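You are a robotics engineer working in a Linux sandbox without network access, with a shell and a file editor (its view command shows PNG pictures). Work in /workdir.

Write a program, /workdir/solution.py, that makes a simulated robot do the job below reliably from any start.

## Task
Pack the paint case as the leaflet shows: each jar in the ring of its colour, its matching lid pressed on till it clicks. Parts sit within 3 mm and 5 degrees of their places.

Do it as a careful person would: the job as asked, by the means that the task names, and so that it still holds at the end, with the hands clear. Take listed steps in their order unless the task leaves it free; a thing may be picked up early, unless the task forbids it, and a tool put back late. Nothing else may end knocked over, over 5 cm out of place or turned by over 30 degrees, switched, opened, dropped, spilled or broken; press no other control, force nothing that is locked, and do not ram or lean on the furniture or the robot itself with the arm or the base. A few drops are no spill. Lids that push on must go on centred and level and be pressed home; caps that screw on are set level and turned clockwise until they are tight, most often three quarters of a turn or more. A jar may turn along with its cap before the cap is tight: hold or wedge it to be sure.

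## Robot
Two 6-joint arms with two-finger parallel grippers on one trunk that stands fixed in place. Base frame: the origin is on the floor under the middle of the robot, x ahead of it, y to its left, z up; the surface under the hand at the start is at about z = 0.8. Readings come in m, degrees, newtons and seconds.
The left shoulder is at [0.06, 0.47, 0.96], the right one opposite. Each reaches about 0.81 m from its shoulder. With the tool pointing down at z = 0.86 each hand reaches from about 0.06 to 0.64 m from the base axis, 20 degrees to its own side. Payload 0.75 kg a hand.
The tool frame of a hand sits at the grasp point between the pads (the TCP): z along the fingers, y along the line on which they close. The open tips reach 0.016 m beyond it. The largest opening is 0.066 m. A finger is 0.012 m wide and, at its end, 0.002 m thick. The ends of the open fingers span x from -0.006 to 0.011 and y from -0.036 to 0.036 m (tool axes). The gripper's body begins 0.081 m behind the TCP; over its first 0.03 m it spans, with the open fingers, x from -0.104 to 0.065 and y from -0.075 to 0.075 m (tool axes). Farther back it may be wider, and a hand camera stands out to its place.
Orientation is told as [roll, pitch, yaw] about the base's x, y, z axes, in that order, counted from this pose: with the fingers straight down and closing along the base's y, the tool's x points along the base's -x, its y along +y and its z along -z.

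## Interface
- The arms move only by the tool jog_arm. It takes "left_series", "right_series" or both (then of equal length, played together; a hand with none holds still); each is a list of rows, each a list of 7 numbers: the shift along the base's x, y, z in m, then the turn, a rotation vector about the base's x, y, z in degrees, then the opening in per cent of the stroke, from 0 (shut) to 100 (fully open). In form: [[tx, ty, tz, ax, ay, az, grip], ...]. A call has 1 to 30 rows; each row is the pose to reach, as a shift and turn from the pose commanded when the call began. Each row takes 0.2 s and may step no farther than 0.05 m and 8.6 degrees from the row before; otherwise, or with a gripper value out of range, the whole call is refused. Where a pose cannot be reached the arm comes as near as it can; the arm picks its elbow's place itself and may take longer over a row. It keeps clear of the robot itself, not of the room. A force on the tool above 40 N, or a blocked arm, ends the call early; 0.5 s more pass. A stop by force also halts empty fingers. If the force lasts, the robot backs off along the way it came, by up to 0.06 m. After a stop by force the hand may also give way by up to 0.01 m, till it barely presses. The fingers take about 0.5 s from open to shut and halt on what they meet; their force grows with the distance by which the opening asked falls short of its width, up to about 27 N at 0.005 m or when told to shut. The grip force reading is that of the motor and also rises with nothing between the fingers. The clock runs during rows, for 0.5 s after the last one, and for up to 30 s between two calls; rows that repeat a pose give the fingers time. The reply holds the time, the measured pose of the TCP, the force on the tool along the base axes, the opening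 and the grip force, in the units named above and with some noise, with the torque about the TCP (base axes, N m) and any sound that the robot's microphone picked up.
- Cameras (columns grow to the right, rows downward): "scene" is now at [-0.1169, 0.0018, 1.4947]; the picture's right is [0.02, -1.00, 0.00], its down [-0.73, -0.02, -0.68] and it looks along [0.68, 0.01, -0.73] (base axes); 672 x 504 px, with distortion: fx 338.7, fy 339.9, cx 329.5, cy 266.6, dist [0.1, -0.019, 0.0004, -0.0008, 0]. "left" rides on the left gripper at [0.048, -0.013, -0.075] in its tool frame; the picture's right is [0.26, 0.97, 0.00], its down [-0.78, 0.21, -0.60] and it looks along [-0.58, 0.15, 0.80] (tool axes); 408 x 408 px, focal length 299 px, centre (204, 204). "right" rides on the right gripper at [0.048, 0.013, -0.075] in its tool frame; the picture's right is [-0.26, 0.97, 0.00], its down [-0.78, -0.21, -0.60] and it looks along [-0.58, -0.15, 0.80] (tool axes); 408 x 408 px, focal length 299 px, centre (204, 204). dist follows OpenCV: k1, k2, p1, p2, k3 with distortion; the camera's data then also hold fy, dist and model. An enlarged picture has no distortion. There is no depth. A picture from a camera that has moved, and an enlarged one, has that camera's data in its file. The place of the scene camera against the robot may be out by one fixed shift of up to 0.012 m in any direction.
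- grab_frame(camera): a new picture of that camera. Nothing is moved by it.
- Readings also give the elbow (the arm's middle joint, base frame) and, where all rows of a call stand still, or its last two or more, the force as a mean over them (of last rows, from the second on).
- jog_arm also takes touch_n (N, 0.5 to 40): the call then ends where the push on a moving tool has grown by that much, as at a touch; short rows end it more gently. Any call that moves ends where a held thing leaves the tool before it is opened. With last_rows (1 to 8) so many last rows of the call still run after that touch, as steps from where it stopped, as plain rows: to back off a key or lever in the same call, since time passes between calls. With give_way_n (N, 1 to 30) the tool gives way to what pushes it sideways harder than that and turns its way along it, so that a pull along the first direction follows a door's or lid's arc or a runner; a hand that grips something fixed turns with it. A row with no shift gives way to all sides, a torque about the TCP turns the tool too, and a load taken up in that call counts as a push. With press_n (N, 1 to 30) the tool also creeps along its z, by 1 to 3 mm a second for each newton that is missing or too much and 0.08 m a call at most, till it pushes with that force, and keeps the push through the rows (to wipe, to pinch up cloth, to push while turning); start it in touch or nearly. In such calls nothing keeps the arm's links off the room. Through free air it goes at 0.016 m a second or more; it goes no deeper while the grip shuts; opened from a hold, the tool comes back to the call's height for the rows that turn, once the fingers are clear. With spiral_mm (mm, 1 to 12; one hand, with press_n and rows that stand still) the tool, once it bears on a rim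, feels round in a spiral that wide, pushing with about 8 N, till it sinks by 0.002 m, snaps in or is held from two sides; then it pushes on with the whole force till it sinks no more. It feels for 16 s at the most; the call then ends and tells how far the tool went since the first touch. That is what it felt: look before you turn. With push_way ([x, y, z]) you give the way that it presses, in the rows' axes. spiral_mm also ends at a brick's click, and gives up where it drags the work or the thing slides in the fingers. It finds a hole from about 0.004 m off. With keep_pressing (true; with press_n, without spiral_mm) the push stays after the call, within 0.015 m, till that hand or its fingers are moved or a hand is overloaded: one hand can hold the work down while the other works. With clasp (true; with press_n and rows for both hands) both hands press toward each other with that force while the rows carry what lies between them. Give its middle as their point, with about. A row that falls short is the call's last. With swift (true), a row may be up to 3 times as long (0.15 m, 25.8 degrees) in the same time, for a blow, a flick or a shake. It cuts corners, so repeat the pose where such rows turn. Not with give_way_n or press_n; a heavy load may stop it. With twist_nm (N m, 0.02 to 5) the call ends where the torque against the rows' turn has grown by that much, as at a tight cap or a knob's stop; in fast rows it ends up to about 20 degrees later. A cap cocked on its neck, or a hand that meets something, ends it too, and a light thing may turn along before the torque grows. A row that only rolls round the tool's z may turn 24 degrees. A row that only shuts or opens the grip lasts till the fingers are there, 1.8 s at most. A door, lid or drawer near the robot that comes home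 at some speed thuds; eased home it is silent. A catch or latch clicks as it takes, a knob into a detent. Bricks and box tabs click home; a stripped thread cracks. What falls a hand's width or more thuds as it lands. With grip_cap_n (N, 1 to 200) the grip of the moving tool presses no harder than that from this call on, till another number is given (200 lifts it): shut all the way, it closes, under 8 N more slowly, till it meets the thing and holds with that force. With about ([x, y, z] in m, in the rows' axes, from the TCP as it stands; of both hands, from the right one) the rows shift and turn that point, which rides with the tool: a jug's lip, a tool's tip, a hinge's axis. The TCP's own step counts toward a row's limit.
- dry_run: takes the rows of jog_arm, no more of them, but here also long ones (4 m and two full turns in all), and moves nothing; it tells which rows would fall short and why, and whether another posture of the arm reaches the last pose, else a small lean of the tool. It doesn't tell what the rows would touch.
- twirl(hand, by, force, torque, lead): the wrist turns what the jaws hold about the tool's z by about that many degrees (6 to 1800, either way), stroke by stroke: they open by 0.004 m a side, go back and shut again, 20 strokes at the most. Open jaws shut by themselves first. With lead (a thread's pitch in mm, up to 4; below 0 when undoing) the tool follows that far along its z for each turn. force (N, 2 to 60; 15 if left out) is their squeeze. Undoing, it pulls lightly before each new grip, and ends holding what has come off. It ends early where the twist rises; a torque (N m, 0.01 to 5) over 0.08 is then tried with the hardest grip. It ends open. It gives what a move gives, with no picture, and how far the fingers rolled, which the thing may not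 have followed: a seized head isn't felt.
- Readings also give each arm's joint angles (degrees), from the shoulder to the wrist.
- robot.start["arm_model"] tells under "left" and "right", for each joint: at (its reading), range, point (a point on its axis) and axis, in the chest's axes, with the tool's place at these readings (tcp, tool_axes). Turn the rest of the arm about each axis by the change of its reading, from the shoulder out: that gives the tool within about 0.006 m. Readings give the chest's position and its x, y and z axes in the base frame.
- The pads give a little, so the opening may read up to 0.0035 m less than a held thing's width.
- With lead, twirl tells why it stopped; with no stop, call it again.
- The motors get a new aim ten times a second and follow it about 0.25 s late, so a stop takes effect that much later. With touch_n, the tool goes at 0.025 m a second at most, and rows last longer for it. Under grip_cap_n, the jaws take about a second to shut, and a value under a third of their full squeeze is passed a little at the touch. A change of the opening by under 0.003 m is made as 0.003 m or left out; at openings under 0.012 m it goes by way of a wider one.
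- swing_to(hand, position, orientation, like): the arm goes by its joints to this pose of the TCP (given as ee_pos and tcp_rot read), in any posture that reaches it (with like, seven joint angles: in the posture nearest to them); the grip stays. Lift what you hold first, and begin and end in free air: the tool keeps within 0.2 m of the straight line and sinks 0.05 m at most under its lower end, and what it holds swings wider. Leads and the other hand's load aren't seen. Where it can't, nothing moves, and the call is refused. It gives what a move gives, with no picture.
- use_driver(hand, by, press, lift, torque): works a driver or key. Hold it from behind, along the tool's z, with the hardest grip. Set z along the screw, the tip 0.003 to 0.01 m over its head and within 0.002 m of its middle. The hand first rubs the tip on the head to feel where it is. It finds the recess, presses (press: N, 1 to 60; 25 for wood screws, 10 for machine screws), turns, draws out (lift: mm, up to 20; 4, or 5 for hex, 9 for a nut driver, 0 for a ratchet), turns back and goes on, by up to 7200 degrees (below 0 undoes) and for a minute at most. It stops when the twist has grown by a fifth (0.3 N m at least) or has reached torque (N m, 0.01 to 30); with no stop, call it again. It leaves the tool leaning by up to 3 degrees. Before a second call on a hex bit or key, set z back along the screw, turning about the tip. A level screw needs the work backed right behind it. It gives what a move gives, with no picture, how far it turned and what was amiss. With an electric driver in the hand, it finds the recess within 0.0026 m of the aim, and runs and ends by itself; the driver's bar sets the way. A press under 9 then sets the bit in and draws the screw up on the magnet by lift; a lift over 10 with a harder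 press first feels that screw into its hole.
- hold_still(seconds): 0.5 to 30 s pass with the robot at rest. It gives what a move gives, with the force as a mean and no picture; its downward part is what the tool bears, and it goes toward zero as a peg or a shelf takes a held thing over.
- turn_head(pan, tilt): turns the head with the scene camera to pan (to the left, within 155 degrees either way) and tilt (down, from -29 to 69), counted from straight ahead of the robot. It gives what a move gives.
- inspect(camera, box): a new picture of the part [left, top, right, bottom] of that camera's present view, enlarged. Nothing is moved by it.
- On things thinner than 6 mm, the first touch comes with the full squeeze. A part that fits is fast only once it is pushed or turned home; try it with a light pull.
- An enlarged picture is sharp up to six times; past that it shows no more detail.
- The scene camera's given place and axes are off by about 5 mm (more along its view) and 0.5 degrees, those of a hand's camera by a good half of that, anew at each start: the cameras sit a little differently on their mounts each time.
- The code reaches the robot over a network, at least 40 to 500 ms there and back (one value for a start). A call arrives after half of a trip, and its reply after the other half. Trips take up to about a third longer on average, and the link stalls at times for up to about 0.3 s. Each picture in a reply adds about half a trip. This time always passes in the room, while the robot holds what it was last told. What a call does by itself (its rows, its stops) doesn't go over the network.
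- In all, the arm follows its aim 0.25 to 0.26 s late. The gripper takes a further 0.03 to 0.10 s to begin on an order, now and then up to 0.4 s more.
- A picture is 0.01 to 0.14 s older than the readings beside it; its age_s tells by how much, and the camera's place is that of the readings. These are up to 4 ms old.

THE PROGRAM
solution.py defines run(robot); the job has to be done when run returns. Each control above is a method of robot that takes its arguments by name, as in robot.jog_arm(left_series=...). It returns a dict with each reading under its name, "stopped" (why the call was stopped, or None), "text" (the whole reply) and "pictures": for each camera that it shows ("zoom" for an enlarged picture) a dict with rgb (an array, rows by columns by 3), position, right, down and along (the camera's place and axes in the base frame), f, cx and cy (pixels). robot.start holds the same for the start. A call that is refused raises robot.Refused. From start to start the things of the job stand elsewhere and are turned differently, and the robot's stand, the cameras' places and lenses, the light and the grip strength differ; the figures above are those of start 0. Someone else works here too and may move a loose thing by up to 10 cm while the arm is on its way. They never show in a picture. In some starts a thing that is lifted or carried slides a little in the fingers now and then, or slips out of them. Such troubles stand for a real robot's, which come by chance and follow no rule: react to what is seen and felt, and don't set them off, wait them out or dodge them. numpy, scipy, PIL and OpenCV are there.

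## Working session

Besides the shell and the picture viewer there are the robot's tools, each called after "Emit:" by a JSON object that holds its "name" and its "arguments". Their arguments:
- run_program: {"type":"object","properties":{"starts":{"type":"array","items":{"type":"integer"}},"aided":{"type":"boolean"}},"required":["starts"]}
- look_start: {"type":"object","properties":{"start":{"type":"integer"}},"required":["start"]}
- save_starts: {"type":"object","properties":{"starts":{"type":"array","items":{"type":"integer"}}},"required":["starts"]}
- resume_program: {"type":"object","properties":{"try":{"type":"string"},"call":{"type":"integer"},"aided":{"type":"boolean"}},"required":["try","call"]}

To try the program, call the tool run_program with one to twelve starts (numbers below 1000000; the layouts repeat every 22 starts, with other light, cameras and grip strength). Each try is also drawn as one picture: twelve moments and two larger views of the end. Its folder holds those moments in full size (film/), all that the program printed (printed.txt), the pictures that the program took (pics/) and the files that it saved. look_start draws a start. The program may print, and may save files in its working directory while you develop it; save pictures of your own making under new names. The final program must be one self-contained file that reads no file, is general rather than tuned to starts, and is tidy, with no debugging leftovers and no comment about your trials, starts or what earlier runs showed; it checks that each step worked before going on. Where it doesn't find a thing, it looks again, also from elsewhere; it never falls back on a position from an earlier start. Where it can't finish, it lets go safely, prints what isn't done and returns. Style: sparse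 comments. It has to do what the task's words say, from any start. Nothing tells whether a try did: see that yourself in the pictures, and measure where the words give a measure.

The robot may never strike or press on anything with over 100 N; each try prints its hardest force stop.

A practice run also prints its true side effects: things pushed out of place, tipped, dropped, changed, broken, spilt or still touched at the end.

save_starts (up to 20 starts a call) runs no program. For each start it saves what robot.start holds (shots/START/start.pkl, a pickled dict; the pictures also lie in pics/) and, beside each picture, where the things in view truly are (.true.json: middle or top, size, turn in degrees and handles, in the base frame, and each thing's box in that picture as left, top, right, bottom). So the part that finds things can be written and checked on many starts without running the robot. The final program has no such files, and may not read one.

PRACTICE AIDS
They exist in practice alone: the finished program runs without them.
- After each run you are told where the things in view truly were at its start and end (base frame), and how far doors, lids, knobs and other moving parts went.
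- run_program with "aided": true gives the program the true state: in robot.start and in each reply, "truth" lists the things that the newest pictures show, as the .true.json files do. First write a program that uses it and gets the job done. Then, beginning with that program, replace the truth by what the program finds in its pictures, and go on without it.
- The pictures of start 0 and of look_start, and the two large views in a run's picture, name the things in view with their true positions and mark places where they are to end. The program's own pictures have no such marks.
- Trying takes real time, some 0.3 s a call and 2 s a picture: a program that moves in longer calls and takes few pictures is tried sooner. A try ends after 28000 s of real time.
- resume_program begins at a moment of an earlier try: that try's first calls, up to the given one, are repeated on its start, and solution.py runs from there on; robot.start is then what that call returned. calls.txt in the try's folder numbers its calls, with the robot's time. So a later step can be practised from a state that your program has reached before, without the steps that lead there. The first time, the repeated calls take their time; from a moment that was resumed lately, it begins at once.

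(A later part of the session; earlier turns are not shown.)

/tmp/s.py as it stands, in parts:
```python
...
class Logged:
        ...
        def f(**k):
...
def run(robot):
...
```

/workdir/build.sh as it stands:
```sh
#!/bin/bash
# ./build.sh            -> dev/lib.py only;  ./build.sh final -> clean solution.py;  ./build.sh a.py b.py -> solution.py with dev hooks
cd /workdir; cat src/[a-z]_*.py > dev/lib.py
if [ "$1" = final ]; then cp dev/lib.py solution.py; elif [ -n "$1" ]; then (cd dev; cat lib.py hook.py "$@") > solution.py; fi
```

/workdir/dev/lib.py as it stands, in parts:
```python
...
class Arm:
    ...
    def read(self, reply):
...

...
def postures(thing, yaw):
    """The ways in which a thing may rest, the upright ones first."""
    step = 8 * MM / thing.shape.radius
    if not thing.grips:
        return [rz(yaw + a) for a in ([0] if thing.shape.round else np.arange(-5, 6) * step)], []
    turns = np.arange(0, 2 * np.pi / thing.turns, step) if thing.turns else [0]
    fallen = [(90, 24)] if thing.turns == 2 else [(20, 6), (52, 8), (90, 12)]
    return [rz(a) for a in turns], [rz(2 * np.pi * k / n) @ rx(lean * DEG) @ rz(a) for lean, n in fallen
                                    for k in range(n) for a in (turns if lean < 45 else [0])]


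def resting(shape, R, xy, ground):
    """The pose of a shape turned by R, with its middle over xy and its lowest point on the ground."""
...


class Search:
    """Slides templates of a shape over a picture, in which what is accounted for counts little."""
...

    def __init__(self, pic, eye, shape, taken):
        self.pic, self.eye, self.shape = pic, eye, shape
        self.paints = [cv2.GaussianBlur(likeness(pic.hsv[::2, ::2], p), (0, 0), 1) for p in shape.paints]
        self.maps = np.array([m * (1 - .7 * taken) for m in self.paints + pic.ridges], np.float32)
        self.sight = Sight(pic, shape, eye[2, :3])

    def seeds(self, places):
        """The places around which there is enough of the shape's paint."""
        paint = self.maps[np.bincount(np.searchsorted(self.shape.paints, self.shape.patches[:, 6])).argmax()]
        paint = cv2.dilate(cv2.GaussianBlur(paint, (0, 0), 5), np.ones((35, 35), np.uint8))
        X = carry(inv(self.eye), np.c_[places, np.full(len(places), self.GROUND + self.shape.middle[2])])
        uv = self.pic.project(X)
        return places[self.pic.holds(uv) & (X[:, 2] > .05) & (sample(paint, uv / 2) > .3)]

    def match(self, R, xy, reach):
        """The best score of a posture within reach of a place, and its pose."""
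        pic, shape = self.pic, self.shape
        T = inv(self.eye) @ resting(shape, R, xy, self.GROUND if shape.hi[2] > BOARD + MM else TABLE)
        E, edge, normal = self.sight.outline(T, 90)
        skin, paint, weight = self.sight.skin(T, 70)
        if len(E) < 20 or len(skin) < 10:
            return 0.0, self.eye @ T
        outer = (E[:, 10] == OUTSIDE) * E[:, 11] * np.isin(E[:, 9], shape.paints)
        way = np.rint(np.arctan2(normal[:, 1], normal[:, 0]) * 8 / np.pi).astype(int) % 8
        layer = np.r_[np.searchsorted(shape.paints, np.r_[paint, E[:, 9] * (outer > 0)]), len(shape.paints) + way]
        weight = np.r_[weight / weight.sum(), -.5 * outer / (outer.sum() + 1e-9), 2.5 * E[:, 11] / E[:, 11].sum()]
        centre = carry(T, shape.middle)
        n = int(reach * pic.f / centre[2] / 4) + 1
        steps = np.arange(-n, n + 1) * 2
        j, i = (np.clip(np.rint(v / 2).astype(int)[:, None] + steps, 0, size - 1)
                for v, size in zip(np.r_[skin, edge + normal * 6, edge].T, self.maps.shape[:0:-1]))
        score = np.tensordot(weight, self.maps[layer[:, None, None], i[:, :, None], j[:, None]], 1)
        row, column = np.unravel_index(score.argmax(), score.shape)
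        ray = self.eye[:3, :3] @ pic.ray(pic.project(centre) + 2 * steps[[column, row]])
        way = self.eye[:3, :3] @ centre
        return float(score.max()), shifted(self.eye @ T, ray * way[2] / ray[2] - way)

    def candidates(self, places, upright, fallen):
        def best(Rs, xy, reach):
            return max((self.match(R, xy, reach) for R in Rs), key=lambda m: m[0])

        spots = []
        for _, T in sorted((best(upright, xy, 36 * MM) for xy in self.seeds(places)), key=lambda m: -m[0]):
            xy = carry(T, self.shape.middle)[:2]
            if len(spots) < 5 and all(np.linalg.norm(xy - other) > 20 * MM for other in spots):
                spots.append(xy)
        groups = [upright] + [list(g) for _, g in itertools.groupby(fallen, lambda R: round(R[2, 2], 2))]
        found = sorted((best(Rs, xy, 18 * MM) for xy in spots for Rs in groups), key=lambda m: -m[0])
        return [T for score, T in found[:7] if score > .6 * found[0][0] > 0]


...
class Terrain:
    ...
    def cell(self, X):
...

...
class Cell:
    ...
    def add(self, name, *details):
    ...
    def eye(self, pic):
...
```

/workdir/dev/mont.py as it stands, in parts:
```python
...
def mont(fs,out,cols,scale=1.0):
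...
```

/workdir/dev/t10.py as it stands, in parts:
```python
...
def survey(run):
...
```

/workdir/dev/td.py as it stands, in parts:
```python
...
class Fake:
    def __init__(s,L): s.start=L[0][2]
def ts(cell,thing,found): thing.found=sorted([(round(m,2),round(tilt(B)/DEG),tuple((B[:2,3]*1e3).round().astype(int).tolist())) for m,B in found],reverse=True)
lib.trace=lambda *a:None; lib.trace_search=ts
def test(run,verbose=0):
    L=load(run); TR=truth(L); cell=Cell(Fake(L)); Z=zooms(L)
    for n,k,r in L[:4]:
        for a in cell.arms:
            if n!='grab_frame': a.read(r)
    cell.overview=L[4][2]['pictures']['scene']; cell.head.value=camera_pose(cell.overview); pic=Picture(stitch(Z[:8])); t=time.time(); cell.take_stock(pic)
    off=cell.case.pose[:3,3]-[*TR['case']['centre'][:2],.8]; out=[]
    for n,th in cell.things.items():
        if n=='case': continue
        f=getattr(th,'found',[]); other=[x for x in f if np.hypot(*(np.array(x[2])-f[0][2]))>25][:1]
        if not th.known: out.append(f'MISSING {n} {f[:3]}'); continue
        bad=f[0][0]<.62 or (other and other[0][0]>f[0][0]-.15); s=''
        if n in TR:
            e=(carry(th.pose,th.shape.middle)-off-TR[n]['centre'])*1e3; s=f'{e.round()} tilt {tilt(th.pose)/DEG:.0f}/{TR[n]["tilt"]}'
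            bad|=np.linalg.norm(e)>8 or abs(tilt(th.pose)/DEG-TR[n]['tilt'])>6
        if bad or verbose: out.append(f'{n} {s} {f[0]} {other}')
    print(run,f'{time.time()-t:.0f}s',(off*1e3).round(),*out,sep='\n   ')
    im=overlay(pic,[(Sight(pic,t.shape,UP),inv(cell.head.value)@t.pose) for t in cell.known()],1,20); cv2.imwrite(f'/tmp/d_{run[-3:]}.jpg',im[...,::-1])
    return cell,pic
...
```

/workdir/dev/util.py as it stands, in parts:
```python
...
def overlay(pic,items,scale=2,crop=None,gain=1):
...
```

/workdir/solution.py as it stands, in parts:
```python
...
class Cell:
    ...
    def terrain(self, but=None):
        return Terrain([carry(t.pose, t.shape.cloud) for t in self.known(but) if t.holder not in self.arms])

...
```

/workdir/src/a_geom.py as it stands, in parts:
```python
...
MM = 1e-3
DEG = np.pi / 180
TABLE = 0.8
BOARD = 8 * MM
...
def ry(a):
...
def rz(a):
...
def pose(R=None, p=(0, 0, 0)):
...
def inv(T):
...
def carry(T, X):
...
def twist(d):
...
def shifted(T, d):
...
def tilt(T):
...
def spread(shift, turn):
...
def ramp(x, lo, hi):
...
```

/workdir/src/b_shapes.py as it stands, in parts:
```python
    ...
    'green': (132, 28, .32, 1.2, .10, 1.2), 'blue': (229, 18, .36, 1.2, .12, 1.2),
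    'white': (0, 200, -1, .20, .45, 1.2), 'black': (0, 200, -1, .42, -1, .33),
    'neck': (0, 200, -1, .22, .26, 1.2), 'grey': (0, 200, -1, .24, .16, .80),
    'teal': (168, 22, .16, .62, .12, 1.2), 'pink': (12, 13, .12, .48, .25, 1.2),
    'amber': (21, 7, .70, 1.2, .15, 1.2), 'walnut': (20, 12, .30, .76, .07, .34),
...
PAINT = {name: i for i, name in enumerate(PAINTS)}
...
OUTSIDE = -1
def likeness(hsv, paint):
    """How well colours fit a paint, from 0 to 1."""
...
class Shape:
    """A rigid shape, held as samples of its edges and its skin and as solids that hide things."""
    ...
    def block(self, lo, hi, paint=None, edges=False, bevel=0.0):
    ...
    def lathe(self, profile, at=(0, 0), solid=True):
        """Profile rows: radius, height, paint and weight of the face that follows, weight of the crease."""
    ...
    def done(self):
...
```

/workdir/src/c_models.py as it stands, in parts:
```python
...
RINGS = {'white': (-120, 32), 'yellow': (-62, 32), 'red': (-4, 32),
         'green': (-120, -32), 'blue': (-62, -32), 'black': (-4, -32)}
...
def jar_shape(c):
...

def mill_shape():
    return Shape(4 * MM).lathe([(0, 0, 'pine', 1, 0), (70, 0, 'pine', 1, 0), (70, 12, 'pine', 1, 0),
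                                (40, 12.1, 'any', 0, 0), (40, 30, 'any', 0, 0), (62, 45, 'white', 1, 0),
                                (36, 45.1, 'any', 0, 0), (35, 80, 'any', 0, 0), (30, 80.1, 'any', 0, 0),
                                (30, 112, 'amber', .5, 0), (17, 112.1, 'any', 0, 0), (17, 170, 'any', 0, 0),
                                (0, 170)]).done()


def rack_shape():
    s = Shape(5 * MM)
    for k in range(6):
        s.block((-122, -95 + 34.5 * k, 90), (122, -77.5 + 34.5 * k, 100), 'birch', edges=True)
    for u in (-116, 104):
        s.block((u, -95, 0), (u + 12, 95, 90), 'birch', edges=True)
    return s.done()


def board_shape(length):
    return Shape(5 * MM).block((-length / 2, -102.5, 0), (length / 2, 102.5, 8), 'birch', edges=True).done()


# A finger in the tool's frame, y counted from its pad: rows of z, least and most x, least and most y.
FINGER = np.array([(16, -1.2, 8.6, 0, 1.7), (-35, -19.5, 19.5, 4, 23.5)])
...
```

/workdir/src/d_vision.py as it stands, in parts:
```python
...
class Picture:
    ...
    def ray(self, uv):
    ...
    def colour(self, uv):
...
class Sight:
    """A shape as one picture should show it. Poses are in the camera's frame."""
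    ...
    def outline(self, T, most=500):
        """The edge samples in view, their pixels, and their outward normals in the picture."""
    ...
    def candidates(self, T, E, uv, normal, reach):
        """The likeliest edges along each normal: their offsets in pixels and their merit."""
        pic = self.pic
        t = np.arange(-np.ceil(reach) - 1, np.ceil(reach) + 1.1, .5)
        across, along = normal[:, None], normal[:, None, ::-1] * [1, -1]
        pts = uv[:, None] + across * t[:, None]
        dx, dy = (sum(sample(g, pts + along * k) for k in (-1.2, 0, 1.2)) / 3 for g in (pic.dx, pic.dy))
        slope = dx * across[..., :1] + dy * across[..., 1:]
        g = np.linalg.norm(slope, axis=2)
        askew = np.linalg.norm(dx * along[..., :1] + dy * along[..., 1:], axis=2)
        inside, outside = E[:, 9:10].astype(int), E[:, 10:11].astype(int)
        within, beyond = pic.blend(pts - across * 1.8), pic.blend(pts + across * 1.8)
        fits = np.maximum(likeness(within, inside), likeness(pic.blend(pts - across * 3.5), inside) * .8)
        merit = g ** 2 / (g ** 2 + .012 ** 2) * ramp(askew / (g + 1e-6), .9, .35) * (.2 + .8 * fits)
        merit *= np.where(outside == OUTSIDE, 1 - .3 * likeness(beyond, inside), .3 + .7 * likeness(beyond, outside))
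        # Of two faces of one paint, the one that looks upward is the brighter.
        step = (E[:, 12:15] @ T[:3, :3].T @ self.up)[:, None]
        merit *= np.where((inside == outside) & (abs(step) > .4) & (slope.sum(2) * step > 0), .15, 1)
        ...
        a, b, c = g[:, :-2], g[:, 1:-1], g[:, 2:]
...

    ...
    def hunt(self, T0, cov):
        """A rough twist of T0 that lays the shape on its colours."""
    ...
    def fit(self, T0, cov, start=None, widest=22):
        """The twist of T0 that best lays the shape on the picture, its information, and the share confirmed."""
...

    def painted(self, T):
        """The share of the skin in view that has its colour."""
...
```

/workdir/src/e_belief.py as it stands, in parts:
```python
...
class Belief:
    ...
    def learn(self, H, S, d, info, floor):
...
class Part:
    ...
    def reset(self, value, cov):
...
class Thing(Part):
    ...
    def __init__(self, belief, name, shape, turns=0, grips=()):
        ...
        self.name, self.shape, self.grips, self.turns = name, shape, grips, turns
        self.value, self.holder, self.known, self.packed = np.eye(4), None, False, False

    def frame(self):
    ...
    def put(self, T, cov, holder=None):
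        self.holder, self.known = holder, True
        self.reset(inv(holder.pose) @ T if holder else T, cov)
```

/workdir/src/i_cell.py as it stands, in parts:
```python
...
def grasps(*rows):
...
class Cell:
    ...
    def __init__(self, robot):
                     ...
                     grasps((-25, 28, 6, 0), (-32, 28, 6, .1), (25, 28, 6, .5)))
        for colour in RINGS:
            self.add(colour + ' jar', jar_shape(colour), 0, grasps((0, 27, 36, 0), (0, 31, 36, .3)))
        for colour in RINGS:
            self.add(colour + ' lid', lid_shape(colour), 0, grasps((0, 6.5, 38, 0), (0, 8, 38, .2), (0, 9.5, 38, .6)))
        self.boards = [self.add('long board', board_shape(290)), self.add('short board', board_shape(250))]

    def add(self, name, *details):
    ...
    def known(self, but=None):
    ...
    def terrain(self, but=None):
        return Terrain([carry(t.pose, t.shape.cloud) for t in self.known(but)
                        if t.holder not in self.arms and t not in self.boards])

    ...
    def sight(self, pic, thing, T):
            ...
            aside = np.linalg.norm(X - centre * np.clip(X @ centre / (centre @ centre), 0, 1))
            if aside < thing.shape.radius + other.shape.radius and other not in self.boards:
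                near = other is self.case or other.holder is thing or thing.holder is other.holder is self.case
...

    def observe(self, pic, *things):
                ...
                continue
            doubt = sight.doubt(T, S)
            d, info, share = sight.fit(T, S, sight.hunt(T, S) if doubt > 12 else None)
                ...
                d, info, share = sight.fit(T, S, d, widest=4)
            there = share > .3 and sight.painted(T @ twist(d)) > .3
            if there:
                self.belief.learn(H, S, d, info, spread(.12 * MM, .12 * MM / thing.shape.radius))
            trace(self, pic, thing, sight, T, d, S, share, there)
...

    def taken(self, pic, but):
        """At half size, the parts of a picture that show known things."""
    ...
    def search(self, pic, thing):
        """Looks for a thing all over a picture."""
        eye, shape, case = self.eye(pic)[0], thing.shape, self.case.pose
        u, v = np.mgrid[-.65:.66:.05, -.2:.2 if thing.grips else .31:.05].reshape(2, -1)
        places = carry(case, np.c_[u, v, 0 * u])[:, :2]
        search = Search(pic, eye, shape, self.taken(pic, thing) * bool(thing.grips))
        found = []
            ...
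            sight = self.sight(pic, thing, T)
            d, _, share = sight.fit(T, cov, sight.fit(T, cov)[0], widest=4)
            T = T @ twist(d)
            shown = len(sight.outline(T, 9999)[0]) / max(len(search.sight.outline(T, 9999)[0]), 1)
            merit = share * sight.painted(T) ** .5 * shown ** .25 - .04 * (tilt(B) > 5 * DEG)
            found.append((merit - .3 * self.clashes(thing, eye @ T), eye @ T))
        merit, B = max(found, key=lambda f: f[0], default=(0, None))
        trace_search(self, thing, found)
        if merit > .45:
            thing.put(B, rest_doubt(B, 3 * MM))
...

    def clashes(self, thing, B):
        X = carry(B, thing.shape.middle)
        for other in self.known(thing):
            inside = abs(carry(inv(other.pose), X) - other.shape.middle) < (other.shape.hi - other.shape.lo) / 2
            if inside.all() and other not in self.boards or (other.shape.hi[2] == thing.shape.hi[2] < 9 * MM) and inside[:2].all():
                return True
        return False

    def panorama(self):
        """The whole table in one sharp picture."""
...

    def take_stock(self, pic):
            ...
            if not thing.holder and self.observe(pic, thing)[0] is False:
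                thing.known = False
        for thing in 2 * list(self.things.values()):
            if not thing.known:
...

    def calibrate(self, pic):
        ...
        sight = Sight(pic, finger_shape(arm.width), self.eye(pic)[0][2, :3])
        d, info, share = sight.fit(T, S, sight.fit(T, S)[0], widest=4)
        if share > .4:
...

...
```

View /tmp/a.png

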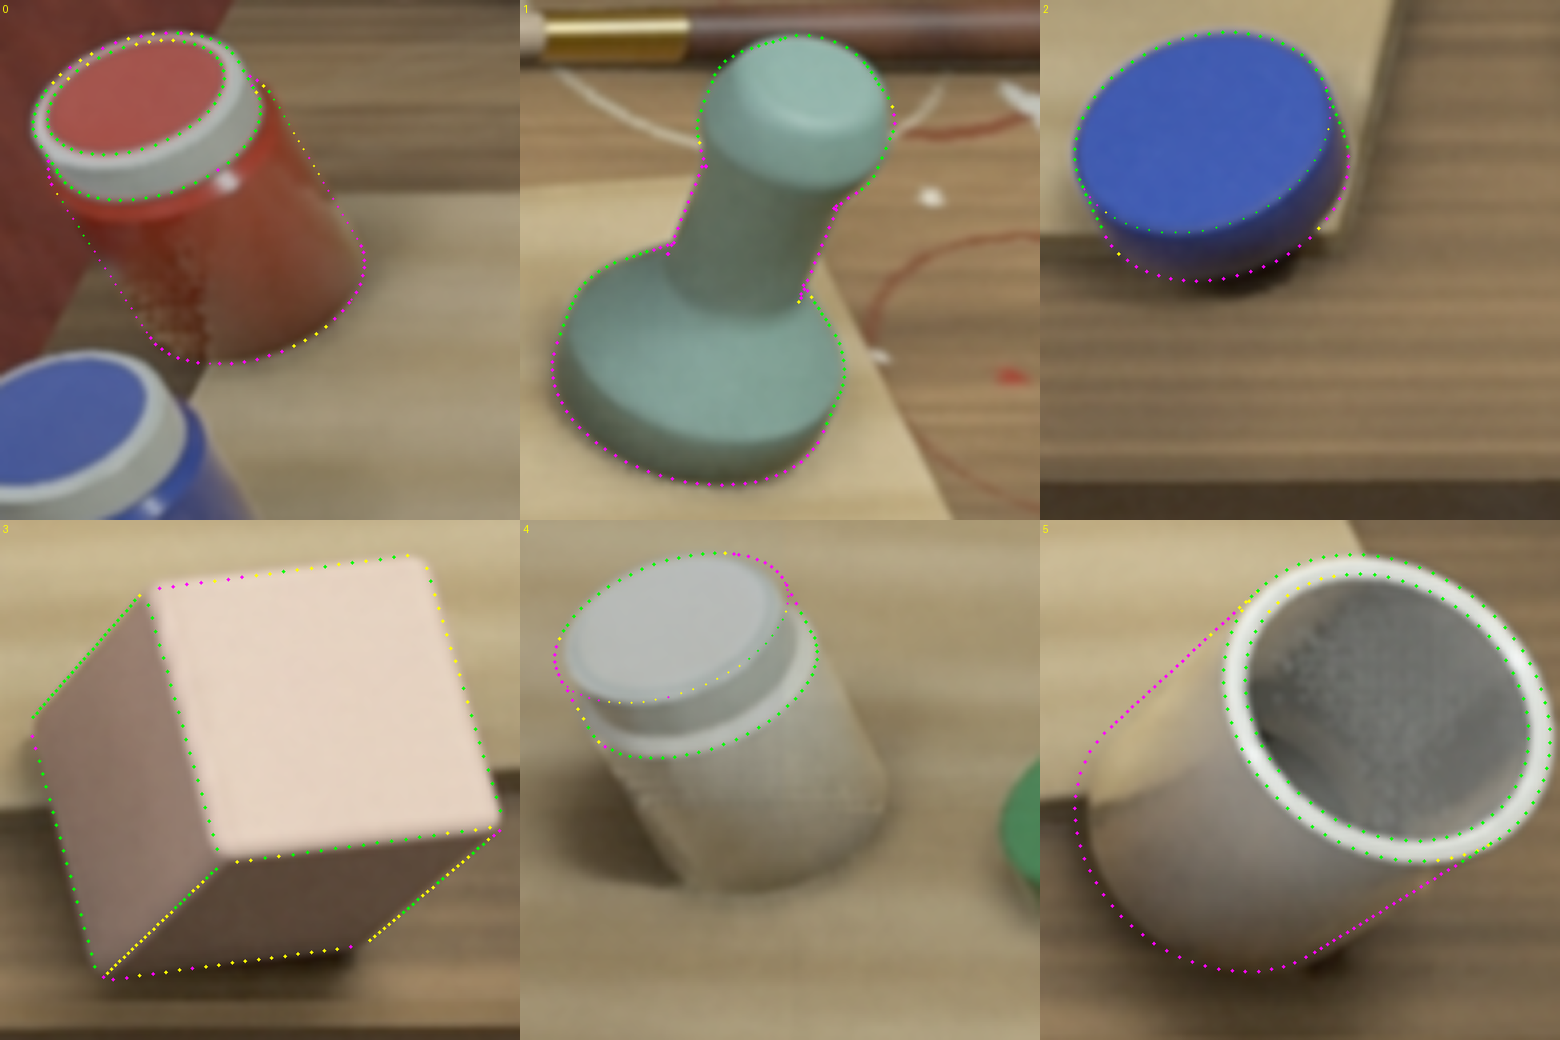

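```bash
cd /workdir && cat > dev/ed.py <<'E'
def sub(path,a,b):
    path=path if '/' in path else __import__('glob').glob(f'/workdir/src/{path}_*.py')[0]
    s=open(path).read(); assert s.count(a)>=1,(path,a); open(path,'w').write(s.replace(a,b))
def cut(path,a,b,new=''):
    "replace from a up to (not including) b"
    path=path if '/' in path else __import__('glob').glob(f'/workdir/src/{path}_*.py')[0]
    s=open(path).read(); i=s.index(a); j=s.index(b,i+1) if b else len(s); open(path,'w').write(s[:i]+new+s[j:])
E
cd dev; python3 - <<'E'
from ed import *
cut('c','def board_shape','# A finger in')
sub('i',"        self.boards = [self.add('long board', board_shape(290)), self.add('short board', board_shape(250))]\n","")
sub('i',"""self.known(but)
                        if t.holder not in self.arms and t not in self.boards])""","self.known(but) if t.holder not in self.arms])")
sub('i'," and other not in self.boards:",":")
cut('i','    def clashes','    def panorama','''    def clashes(self, thing, B):
        X = carry(B, thing.shape.middle)
        return any((abs(carry(inv(t.pose), X) - t.shape.middle) < (t.shape.hi - t.shape.lo) / 2).all()
                   for t in self.known(thing))

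''')
sub('g',"self.GROUND if shape.hi[2] > BOARD + MM else TABLE","self.GROUND")
cut('i','            doubt = sight.doubt(T, S)','            there = share','            d, info, share = sight.locate(T, S)\n')
sub('i',"sight.fit(T, cov, sight.fit(T, cov)[0], widest=4)","sight.locate(T, cov, np.inf)")
sub('i',"sight.fit(T, S, sight.fit(T, S)[0], widest=4)","sight.locate(T, S, np.inf)")
sub('d','''    def painted(self, T):''','''    def locate(self, T, cov, far=12):
        """Like fit; if the shape may be more than far pixels off, it is also sought by its colours."""
        doubt = self.doubt(T, cov)
        fits = [self.fit(T, cov)] + ([self.fit(T, cov, self.hunt(T, cov))] if doubt > far else [])
        if doubt > 3:
            fits = [self.fit(T, cov, d, widest=4) for d, _, _ in fits]
        return max(fits, key=lambda f: f[2] * self.painted(T @ twist(f[0])) ** .5)

    def painted(self, T):''')
sub('d',"(.2 + .8 * fits)","(.3 + .7 * fits)")
sub('g',"best(upright, xy, 36 * MM)","best(upright + fallen[-12::3], xy, 36 * MM)")
sub('b',"'teal': (168, 22, .16, .62, .12, 1.2), 'pink': (12, 13, .12, .48, .25, 1.2)","'teal': (145, 45, .14, .62, .12, 1.2), 'pink': (14, 14, .12, .48, .18, 1.2)")
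E
sed -i 's/sorted(\[(round(m,2)/sorted([(round(float(m),2)/' td.py; ../build.sh; python3 td.py 113; cat > /tmp/q.py <<'E'
import sys; sys.path.insert(0,'/workdir/dev')
from td import *
import t10
pic,C,TR=t10.survey('009_start113'); s=Sight(pic,mill_shape(),C[2,:3]); T=inv(C)@pose(None,(.48,-.5,.8)); d,_,sh=s.locate(T,spread(.004,.002)); print(sh,s.painted(T@twist(d)))
s2=Sight(pic,jar_shape('black'),C[2,:3]); T2=inv(C)@resting(s2.shape,rz(.15)@ry(np.pi/2),np.array([.613-.023,.45]),.8); d2,_,sh=s2.locate(T2,spread(.004,.1)); print(sh,s2.painted(T2@twist(d2)))
mont([overlay(pic,[(s,T@twist(d))],2,30),overlay(pic,[(s2,T2@twist(d2))],5,20,2)],'/tmp/a.png',2)
E
python3 /tmp/q.py
```

```text
0.31509976462122546 0.6543081231103446
0.274149176586038 0.2017851358804762Traceback (most recent call last):
  File "/workdir/dev/td.py", line 27, in <module>
    for r in sys.argv[1:]: test(r if '_' in r else '009_start'+r,len(sys.argv)==2)
                           ~~~~^^^^^^^^^^^^^^^^^^^^^^^^^^^^^^^^^^^^^^^^^^^^^^^^^^^
  File "/workdir/dev/td.py", line 21, in test
    bad|=np.linalg.norm(e)>8 or abs(tilt(th.pose)/DEG-TR[n]['tilt'])>6
TypeError: ufunc 'bitwise_or' not supported for the input types, and the inputs could not be safely coerced to any supported types according to the casting rule ''safe''
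```

View /tmp/a.png

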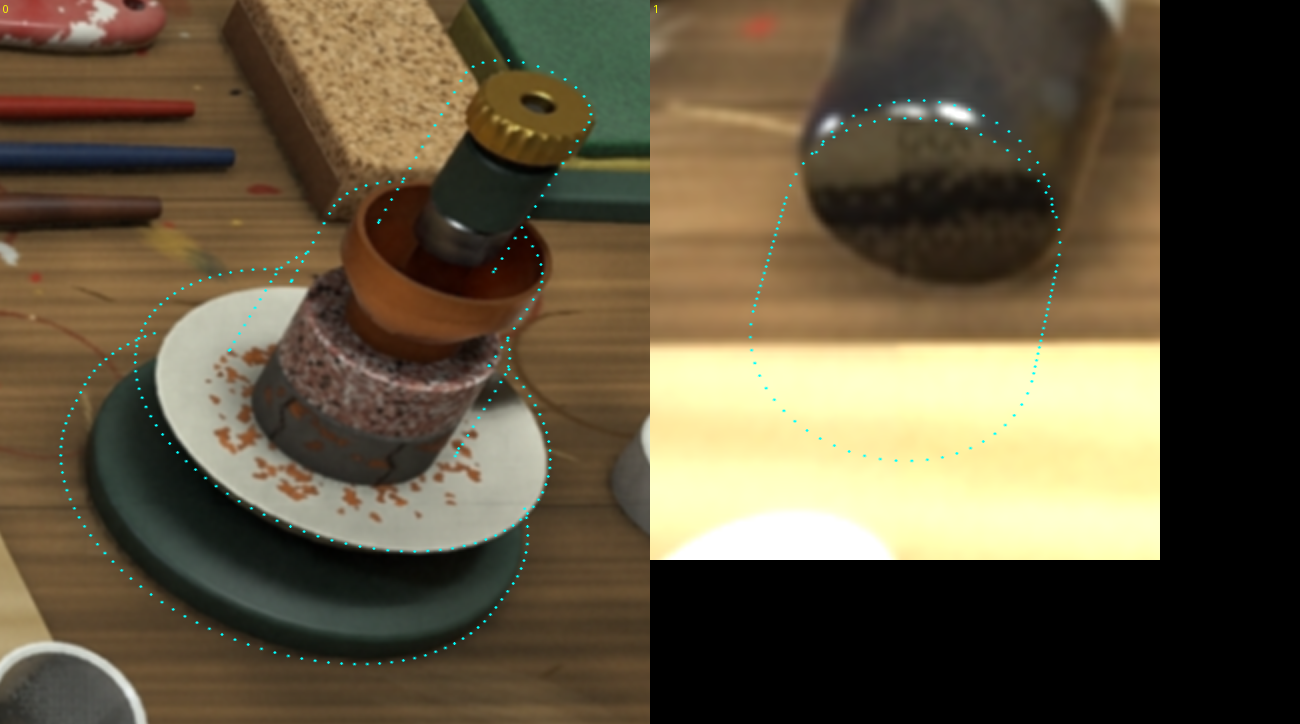

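```bash
cd /workdir/dev; python3 - <<'E'
from ed import *
cut('c','def mill_shape','def rack_shape','''def mill_shape():
    return Shape(4 * MM).lathe([(0, 0, 'pine', 1, 0), (65, 0, 'pine', 1, 0), (65, 12, 'pine', 1, 0),
                                (40, 12.1, 'any', 0, 0), (40, 36, 'any', 0, 0), (57.5, 45, 'white', 1, 0),
                                (33, 45.1, 'any', 0, 0), (32, 80, 'any', 0, 0), (28, 80.1, 'any', 0, 0),
                                (28, 112, 'amber', .5, 0), (16, 112.1, 'any', 0, 0), (16, 170, 'any', 0, 0),
                                (0, 170)]).done()


''')
sub('b',"'black': (0, 200, -1, .42, -1, .33)","'black': (0, 200, -1, .48, -1, .32)")
E
sed -i 's/bad=f\[0\]\[0\]<.62 or (other and other\[0\]\[0\]>f\[0\]\[0\]-.15)/bad=bool(f[0][0]<.55 or (other and other[0][0]>f[0][0]-.15))/; s/bad|=np.linalg.norm(e)>8/bad|=np.linalg.norm(e)>10/' td.py; ../build.sh; export OMP_NUM_THREADS=1 OPENBLAS_NUM_THREADS=1; (python3 td.py 110 111 112 113 114 > /tmp/o1 &  python3 td.py 115 116 117 118 119 120 > /tmp/o2; wait); cat /tmp/o1 /tmp/o2 | cut -c1-170
```

```text
009_start110
   56s
   [9. 3. 0.]
   mill  (0.53, 1, (484, -543)) []
   rack  (0.45, 2, (737, 368)) [(0.37, 1, (699, 367))]
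   cup [ 6. -5. -5.] tilt 1/0 (0.61, 1, (469, -395)) [(0.57, 88, (667, 14))]
   pale divider [-156.  -47.  -18.] tilt 91/0 (0.62, 91, (334, -319)) [(0.53, 77, (442, -183))]
   yellow lid [  8.   5. -10.] tilt 0/0 (0.93, 1, (408, 370)) []
   red lid [ 10.   4. -10.] tilt 0/0 (0.77, 0, (487, 246)) []
009_start111
   72s
   [5. 0. 0.]
   mill  (0.5, 0, (435, -497)) []
   rack  (0.45, 1, (678, 417)) [(0.37, 1, (642, 416))]
   dark divider [ 6. -1. -4.] tilt 1/0 (0.75, 1, (511, -226)) [(0.61, 64, (232, -83))]
   black jar [-0.  2. -2.] tilt 1/0 (0.87, 1, (482, 422)) [(0.73, 84, (287, 678))]
   red lid [ 7.  5. -9.] tilt 0/0 (0.86, 1, (429, 295)) []
009_start112
   68s
   [22. -2.  0.]
   mill  (0.54, 0, (388, -596)) []
   rack  (0.47, 1, (668, 319)) [(0.47, 1, (634, 311))]
   yellow lid [ 9.  4. -7.] tilt 1/0 (0.93, 1, (330, 263)) []
   red lid [ 9.  2. -8.] tilt 1/0 (0.8, 0, (400, 190)) []
009_start113
   60s
   [4. 3. 0.]
   mill  (0.54, 1, (480, -493)) []
   rack  (0.47, 1, (723, 416)) [(0.34, 1, (726, 335))]
   cup [ 4. -3. -1.] tilt 16/16 (0.64, 16, (373, -364)) [(0.54, 92, (663, 64))]
   red lid [ 6.  4. -8.] tilt 0/0 (0.78, 0, (449, 309)) [(0.0, 2, (477, 368))]
009_start114
   56s
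   [12. -2.  0.]
   mill  (0.49, 1, (538, -598)) []
   rack  (0.48, 1, (784, 312)) [(0.39, 1, (783, 342))]
   bottle [ 3. -3. -3.] tilt 1/0 (0.59, 1, (503, -310)) [(0.44, 22, (527, -321))]
   pale divider [-114.   29.  -23.] tilt 92/0 (0.6, 92, (447, -329)) [(0.57, 69, (586, -269))]
   yellow lid [ 7.  3. -8.] tilt 0/0 (0.93, 0, (480, 266)) [(0.0, 0, (740, -781))]
   red lid [ 8.  3. -9.] tilt 0/0 (0.9, 0, (549, 191)) []
009_start115
   54s
   [ 9. -6.  0.]
   mill  (0.5, 1, (432, -500)) []
   rack  (0.51, 2, (687, 413)) [(0.36, 1, (612, 410))]
   cup [ 3. -3. -2.] tilt 0/0 (0.62, 0, (367, -394)) [(0.56, 91, (616, 55))]
   pale divider [-140.  636.  -25.] tilt 100/0 (0.63, 100, (285, 399)) [(0.62, 92, (284, 354))]
   red lid [ 8.  5. -9.] tilt 0/0 (0.72, 1, (435, 288)) []
009_start116
   82s
   [11.  2.  0.]
   mill  (0.5, 0, (383, -543)) []
   MISSING rack [(0.4, 1, (638, 366)), (0.27, 1, (638, 285)), (0.08, 1, (716, 561))]
009_start117
   61s
   [ 0. -8.  0.]
   mill  (0.48, 0, (377, -505)) []
   rack  (0.47, 1, (628, 408)) [(0.32, 0, (557, 411))]
   cup [ 2. -2. -2.] tilt 0/0 (0.69, 0, (284, -366)) [(0.57, 90, (556, 52))]
   yellow lid [ 7.  5. -8.] tilt 1/0 (0.91, 0, (306, 358)) []
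   red lid [ 8.  4. -9.] tilt 0/0 (0.73, 0, (377, 285)) []
009_start118
   73s
   [  2. -15.  -0.]
   MISSING rack [(0.43, 1, (627, 347)), (0.39, 1, (662, 355)), (0.36, 1, (592, 353))]
   pale divider [-144.  546.  -14.] tilt 94/0 (0.65, 94, (227, 332)) [(0.65, 94, (227, 270))]
   yellow lid [ 7.  4. -8.] tilt 1/0 (0.86, 0, (308, 300)) []
   red lid [  9.   3. -10.] tilt 0/0 (0.77, 0, (385, 209)) [(-0.21, 57, (421, 0))]
009_start119
   56s
   [15.  5.  0.]
   rack  (0.46, 1, (637, 319)) [(0.37, 1, (672, 272))]
   red lid [  8.   3. -10.] tilt 0/0 (0.75, 1, (377, 188)) []
009_start120
   58s
   [ 3. -9. -0.]
   rack  (0.49, 1, (627, 314)) [(0.34, 1, (627, 225))]
   red lid [ 6.  2. -8.] tilt 0/0 (0.73, 0, (401, 173)) []
```

```bash
cd /workdir/dev; python3 - <<'E'
from ed import *
sub('g',"fallen = [(90, 24)] if thing.turns == 2 else [(20, 6), (52, 8), (90, 12)]","fallen = [] if thing.turns == 2 else [(20, 6), (52, 8), (90, 12)]")
sub('g',"np.arange(-5, 6) * step","np.arange(-3, 4) * step")
sub('i',"self.belief.learn(H, S, d, info, spread(.12 * MM, .12 * MM / thing.shape.radius))","""blur, depth = .12 * MM / thing.shape.radius, np.r_[inv(T)[:3, 3], 0, 0, 0]
                self.belief.learn(H, S, d, info, spread(.12 * MM, blur) + 3 * blur ** 2 * np.outer(depth, depth))""")
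sub('i',"merit = share * sight.painted(T) ** .5 * shown ** .25 - .04 * (tilt(B) > 5 * DEG)","merit = share * sight.painted(T) ** .5 * shown ** .25 * (1 - .5 * sight.spilt(T)) - .03 * tilt(B) ** .5")
sub('i',"if merit > .45:","if merit > (.42 if thing.grips else .25):")
sub('d','''    def painted(self, T):''','''    def spilt(self, T):
        """The share of the outline beyond which the shape's colour goes on."""
        E, uv, normal = self.outline(T)
        outer = (E[:, 10] == OUTSIDE) & (E[:, 9] != PAINT['any'])
        return likeness(self.pic.colour(uv + 6 * normal), E[:, 9].astype(int)) @ outer / (outer.sum() + 1e-9)

    def painted(self, T):''')
E
../build.sh; cat > /tmp/q.py <<'E'
import sys; sys.path.insert(0,'/workdir/dev')
from td import *
import cProfile,pstats
cProfile.run("cell,pic=test('009_start112')",'/tmp/pr'); pstats.Stats('/tmp/pr').sort_stats('cumtime').print_stats(16)
ims=[]
for n in ('rack','mill'):
    t=cell.things[n]; T=inv(cell.head.value)@t.pose; s=Sight(pic,t.shape,cell.head.value[2,:3]); E,uv,nr=s.outline(T,3000); w,m=s.candidates(T,E,uv,nr,2); k=2
    lo=np.maximum((uv.min(0)-30).astype(int),0); im=cv2.resize((pic.rgb[lo[1]:lo[1]+380,lo[0]:lo[0]+520].clip(0,1)**.7*255).astype('u1'),None,fx=k,fy=k,interpolation=cv2.INTER_CUBIC)
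    v=(m*np.exp(-.5*(w/.9)**2)).sum(1)
    for u,a,e in zip(uv,v,E): cv2.circle(im,tuple(((u-lo)*k).astype(int)),1+int(e[11]>.5),(0,255,0) if a>.4 else (255,255,0) if a>.2 else (255,0,255),-1)
    ims.append(im)
mont(ims,'/tmp/a.png',2,.8)
E
python3 /tmp/q.py | cut -c1-150
```

```text
009_start112
   61s
   [14. -2.  0.]
   mill  (0.53, 0, (388, -596)) []
   rack  (0.32, 1, (635, 318)) [(0.31, 1, (669, 318))]
   pale divider [ 2. -2. -3.] tilt 0/0 (0.44, 0, (438, -352)) [(0.4, 1, (614, 45))]
Fri Jan  1 03:31:57 2027    /tmp/pr

         15769274 function calls (15769226 primitive calls) in 61.532 seconds

   Ordered by: cumulative time
   List reduced from 475 to 16 due to restriction <16>

   ncalls  tottime  percall  cumtime  percall filename:lineno(function)
        1    0.000    0.000   61.542   61.542 {built-in method builtins.exec}
        1    0.002    0.002   61.542   61.542 <string>:1(<module>)
        1    0.003    0.003   61.541   61.541 /workdir/dev/td.py:7(test)
        1    0.002    0.002   60.642   60.642 /workdir/dev/lib.py:1229(take_stock)
       20    0.009    0.000   59.678    2.984 /workdir/dev/lib.py:1192(search)
    29627    0.034    0.000   46.435    0.002 {built-in method builtins.max}
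       20    0.002    0.000   46.341    2.317 /workdir/dev/lib.py:985(candidates)
    29941    0.026    0.000   46.203    0.002 {built-in method builtins.sorted}
     1604    0.003    0.000   46.171    0.029 /workdir/dev/lib.py:986(best)
    18443    0.062    0.000   46.138    0.003 /workdir/dev/lib.py:987(<genexpr>)
    16839   19.630    0.001   46.076    0.003 /workdir/dev/lib.py:962(match)
     1324    0.005    0.000   41.879    0.032 /workdir/dev/lib.py:990(<genexpr>)
    18181    0.988    0.000   19.198    0.001 /workdir/dev/lib.py:536(outline)
      124    0.005    0.000   10.829    0.087 /workdir/dev/lib.py:657(locate)
    35272    0.581    0.000   10.770    0.000 /workdir/dev/lib.py:527(seen)
      256    0.276    0.001    9.241    0.036 /workdir/dev/lib.py:614(fit)
```

View /tmp/a.png

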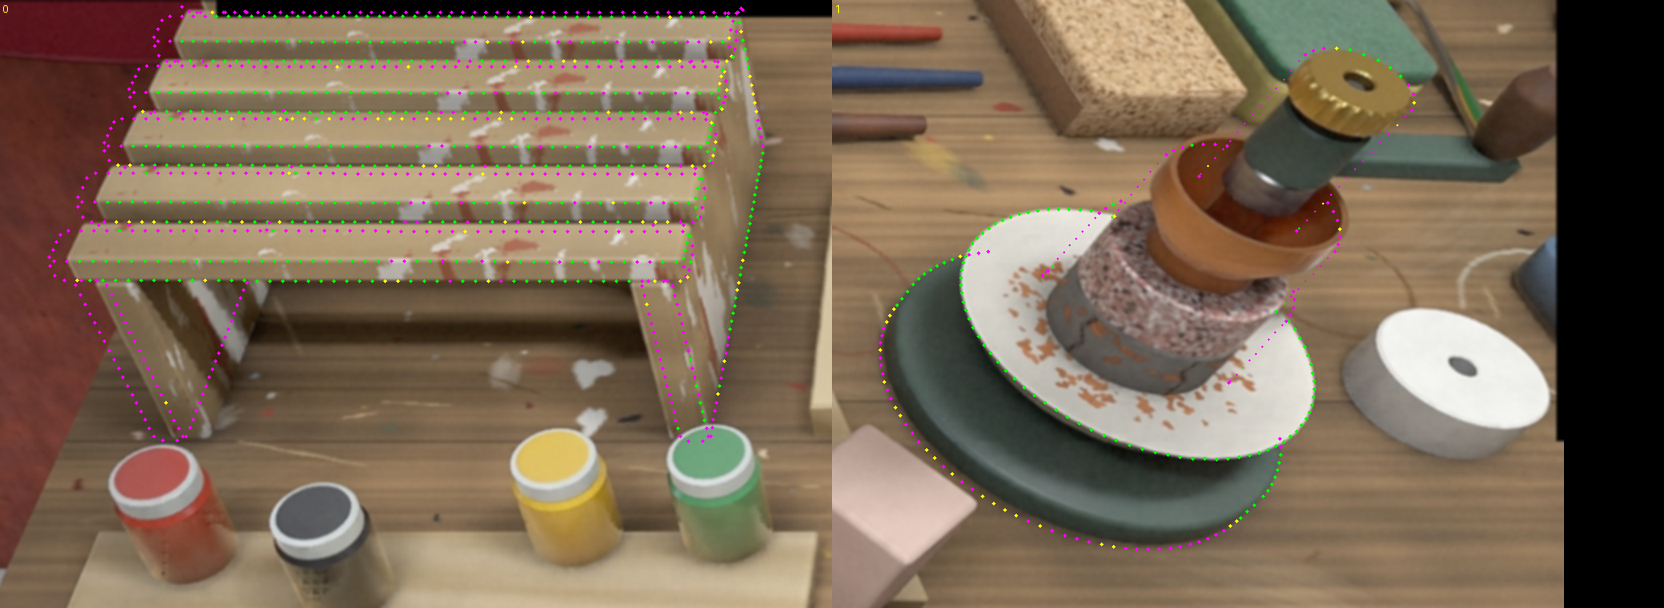

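```bash
cd /workdir/dev; python3 - <<'E'
from ed import *
cut('c','def rack_shape','# A finger in','''def rack_shape():
    s = Shape(5 * MM)
    for k in range(6):
        s.block((-119, -97 + 34.5 * k, 90), (119, -75.5 + 34.5 * k, 100), 'birch', edges=True)
    for u in (-112, 98):
        s.block((u, -97, 0), (u + 14, 97, 90), 'birch', edges=True)
    return s.done()


''')
sub('i',"(1 - .5 * sight.spilt(T))","(1 - .5 * shape.round * sight.spilt(T))")
sub('i',"u, v = np.mgrid[-.65:.66:.05, -.2:.2 if thing.grips else .31:.05]","u, v = np.mgrid[-.63:.64:.07, -.14:.15 if thing.grips else .3:.07]")
sub('g',"xy, 36 * MM)","xy, 44 * MM)")
sub('g',"np.ones((35, 35), np.uint8)","np.ones((51, 51), np.uint8)")
sub('c',"(65, 0, 'pine', 1, 0), (65, 12,","(64, 0, 'pine', 1, 0), (64, 12,")
E
sed -i 's/f\[0\]\[0\]<.55/f[0][0]<(.55 if th.grips else .4)/' td.py; ../build.sh; export OMP_NUM_THREADS=1 OPENBLAS_NUM_THREADS=1; (python3 td.py 110 111 112 113 114 > /tmp/o1 &  python3 td.py 115 116 117 118 119 120 > /tmp/o2; wait); cat /tmp/o1 /tmp/o2 | cut -c1-170 | tr -d '\n' | sed 's/009_/\n/g'
```

```text
start110   37s   [10.  3.  0.]   cup [ 6. -5. -5.] tilt 1/0 (0.58, 1, (470, -395)) [(0.43, 88, (666, 14))]   yellow lid [ 7.  4. -8.] tilt 1/0 (0.93, 0, (409, 370)) []   red lid [ 8.  3. -8.] tilt 0/0 (0.77, 1, (487, 246)) [(-0.0, 2, (486, 317))]
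start111   40s   [6. 0. 0.]   rack  (0.71, 1, (678, 418)) [(0.57, 1, (712, 417))]   red lid [ 6.  4. -7.] tilt 0/0 (0.86, 1, (429, 295)) []
start112   40s   [13. -1.  0.]
start113   46s   [4. 2. 0.]   black jar [-3.  0. -0.] tilt 90/90 (0.53, 91, (591, 450)) [(0.3, 90, (701, -311))]
start114   38s   [11. -0.  0.]   bottle [ 2. -3. -3.] tilt 1/0 (0.59, 1, (502, -309)) [(0.45, 22, (526, -321))]   white lid [  102. -1066.     9.] tilt 41/24 (0.65, 45, (545, -658)) [(0.65, 23, (442, 404))]   red lid [ 7.  2. -7.] tilt 0/0 (0.9, 0, (547, 192)) []
start115   36s   [10. -4. -0.]   rack  (0.76, 1, (684, 412)) [(0.62, 1, (719, 412))]   pale divider [-156.   37.   -3.] tilt 6/0 (0.53, 6, (288, -198)) [(0.42, 1, (655, -2))]   red lid [ 7.  4. -8.] tilt 0/0 (0.73, 1, (437, 290)) []
start116   41s   [21.  1.  0.]   rack  (0.58, 1, (673, 370)) [(0.45, 1, (672, 336))]   blue jar [12.  4. -3.] tilt 1/0 (0.72, 1, (376, 467)) [(0.23, 47, (401, 490))]   black jar [11.  1. -2.] tilt 1/0 (0.65, 1, (463, 413)) [(0.24, 43, (331, 392))]   white lid [ 9.  4. -0.] tilt 24/23 (0.65, 23, (297, 456)) [(0.34, 48, (385, -602))]   yellow lid [10.  5. -5.] tilt 1/0 (0.91, 1, (325, 329)) []
start117   40s   [ 0. -8.  0.]   rack  (0.73, 1, (629, 409)) [(0.62, 1, (661, 408))]   red lid [ 6.  3. -7.] tilt 1/0 (0.73, 0, (376, 285)) []
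start118   50s   [ -1. -14.   0.]   rack  (0.7, 1, (623, 352)) [(0.62, 1, (661, 353))]   red lid [ 6.  3. -8.] tilt 0/0 (0.77, 0, (381, 210)) [(-0.23, 57, (417, 0))]
start119   43s   [14.  5.  0.]
start120   39s   [  2. -10.  -0.]   rack  (0.64, 1, (661, 308)) [(0.56, 1, (627, 337))]
```

```bash
cd /workdir/dev; python3 - <<'E'
import cv2
a=cv2.imread('/tmp/d_115.jpg'); print(a.shape); cv2.imwrite('/tmp/a.png',a[200:,800:])
E
```

```text
(698, 1972, 3)
```

View /tmp/a.png

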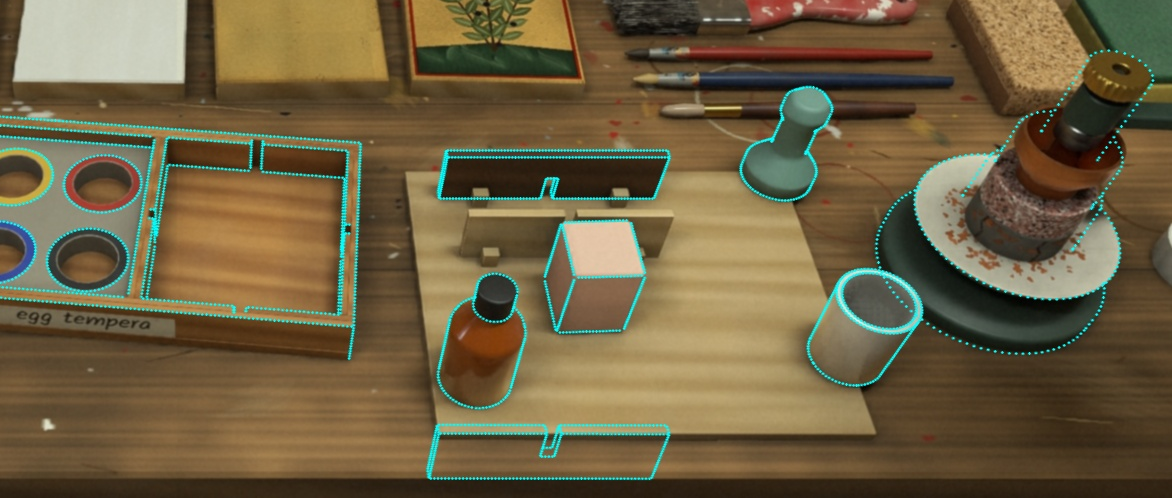

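```bash
cd /workdir/dev; python3 - <<'E'
from ed import *
sub('g','''    def __init__(self, pic, eye, shape, taken):
        self.pic, self.eye, self.shape = pic, eye, shape
        self.paints = [cv2.GaussianBlur(likeness(pic.hsv[::2, ::2], p), (0, 0), 1) for p in shape.paints]
        self.maps = np.array([m * (1 - .7 * taken) for m in self.paints + pic.ridges], np.float32)
''','''    def __init__(self, pic, eye, shape, taken, stray):
        self.pic, self.eye, self.shape, self.stray = pic, eye, shape, stray
        paints = [cv2.GaussianBlur(likeness(pic.hsv[::2, ::2], p), (0, 0), 1) for p in shape.paints]
        self.maps = np.array([np.where(taken, .28, m) for m in paints] + [np.where(taken, .15, m) for m in pic.ridges])
''')
sub('g',"        return float(score.max()), shifted(self.eye @ T, ray * way[2] / ray[2] - way)","""        B = shifted(self.eye @ T, ray * way[2] / ray[2] - way)
        return float(score.max()) - 3 * self.stray(B), B""")
sub('g',"""                spots.append(xy)
""","""                spots.append(xy)
        spots += [xy + (dx, 0) for xy in spots[:1] for dx in (-.033, .033)]
""")
sub('g',"for score, T in found[:7] if score > .6 * found[0][0] > 0]","for score, T in found[:7] if score > found[0][0] - .8]")
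sub('i',"search = Search(pic, eye, shape, self.taken(pic, thing) * bool(thing.grips))","search = Search(pic, eye, shape, self.taken(pic, thing), self.straying(thing))")
sub('i',"found.append((merit - .3 * self.clashes(thing, eye @ T), eye @ T))","found.append((merit - .3 * self.clashes(thing, eye @ T) - search.stray(B), eye @ T))")
sub('i',"    def clashes(self, thing, B):",'''    def straying(self, thing):
        """How unlikely a place is for a thing: it is expected where it was, or else near its like."""
        like = [t.pose[:2, 3] for t in self.known(thing) if t.kind == thing.kind and not t.holder]
        near = [thing.last] if thing.last is not None else like if thing.grips else []
        reach = .06 if thing.kind == 'divider' else .15
        return lambda B: min((.2 * ramp(np.linalg.norm(B[:2, 3] - xy), reach, 3 * reach) for xy in near), default=0)

    def clashes(self, thing, B):''')
sub('i','''        for colour in RINGS:
            self.add(colour + ' jar', jar_shape(colour), 0, grasps((0, 27, 36, 0), (0, 31, 36, .3)))
        for colour in RINGS:
''','''        colours = sorted(RINGS, key=lambda c: c in ('white', 'black'))
        for colour in colours:
            self.add(colour + ' jar', jar_shape(colour), 0, grasps((0, 27, 36, 0), (0, 31, 36, .3)))
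        for colour in colours:
''')
sub('i',"                thing.known = False\n","                thing.forget()\n")
sub('e',"        self.value, self.holder, self.known, self.packed = np.eye(4), None, False, False\n","""        self.kind = name.split()[-1] if ' ' in name else 'tool' if grips else name
        self.value, self.holder, self.known, self.last = np.eye(4), None, False, None
""")
sub('e',"        self.reset(inv(holder.pose) @ T if holder else T, cov)\n","""        self.reset(inv(holder.pose) @ T if holder else T, cov)

    def forget(self):
        self.last, self.holder, self.known = self.pose[:2, 3], None, False
""")
E
../build.sh; export OMP_NUM_THREADS=1 OPENBLAS_NUM_THREADS=1; sed -i 's/bad|=np.linalg.norm(e)>10/bad|=np.linalg.norm(e)>14/' td.py; (python3 td.py 110 111 112 113 114 > /tmp/o1 &  python3 td.py 115 116 117 118 119 120 > /tmp/o2; wait); cat /tmp/o1 /tmp/o2 | cut -c1-170 | tr -d '\n' | sed 's/009_/\n/g'
```

```text
start110   39s   [10.  4.  0.]
start111   43s   [6. 0. 0.]   rack  (0.71, 1, (678, 418)) [(0.57, 1, (712, 417))]
start112   43s   [13. -1.  0.]
start113   42s   [4. 2. 0.]   rack  (0.74, 0, (724, 419)) [(0.6, 1, (690, 419))]
start114   40s   [11. -0.  0.]
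start115   40s   [10. -4. -0.]   rack  (0.76, 1, (684, 412)) [(0.62, 1, (719, 412))]   bottle [ 0. -0. -1.] tilt 1/0 (0.54, 0, (352, -169)) [(0.27, 22, (378, -179))]
start116   44s   [10.  3.  0.]   rack  (0.62, 1, (636, 369)) [(0.58, 1, (673, 370))]
start117   42s   [ 1. -8.  0.]   rack  (0.73, 1, (630, 410)) [(0.62, 1, (661, 408))]   bottle [ 3. -2. -6.] tilt 2/0 (0.51, 1, (354, -186)) []
start118   41s   [ -1. -14.   0.]   rack  (0.7, 1, (623, 352)) [(0.62, 1, (661, 353))]   bottle [ 2. -1. -2.] tilt 0/0 (0.53, 0, (321, -250)) [(0.28, 21, (344, -264))]   pale divider [ 3. -3. -4.] tilt 1/0 (0.62, 1, (390, -279)) [(0.53, 1, (511, -262))]
start119   43s   [14.  5. -0.]   rack  (0.72, 1, (639, 323)) [(0.67, 1, (673, 322))]
start120   40s   [ 3. -9. -0.]
```

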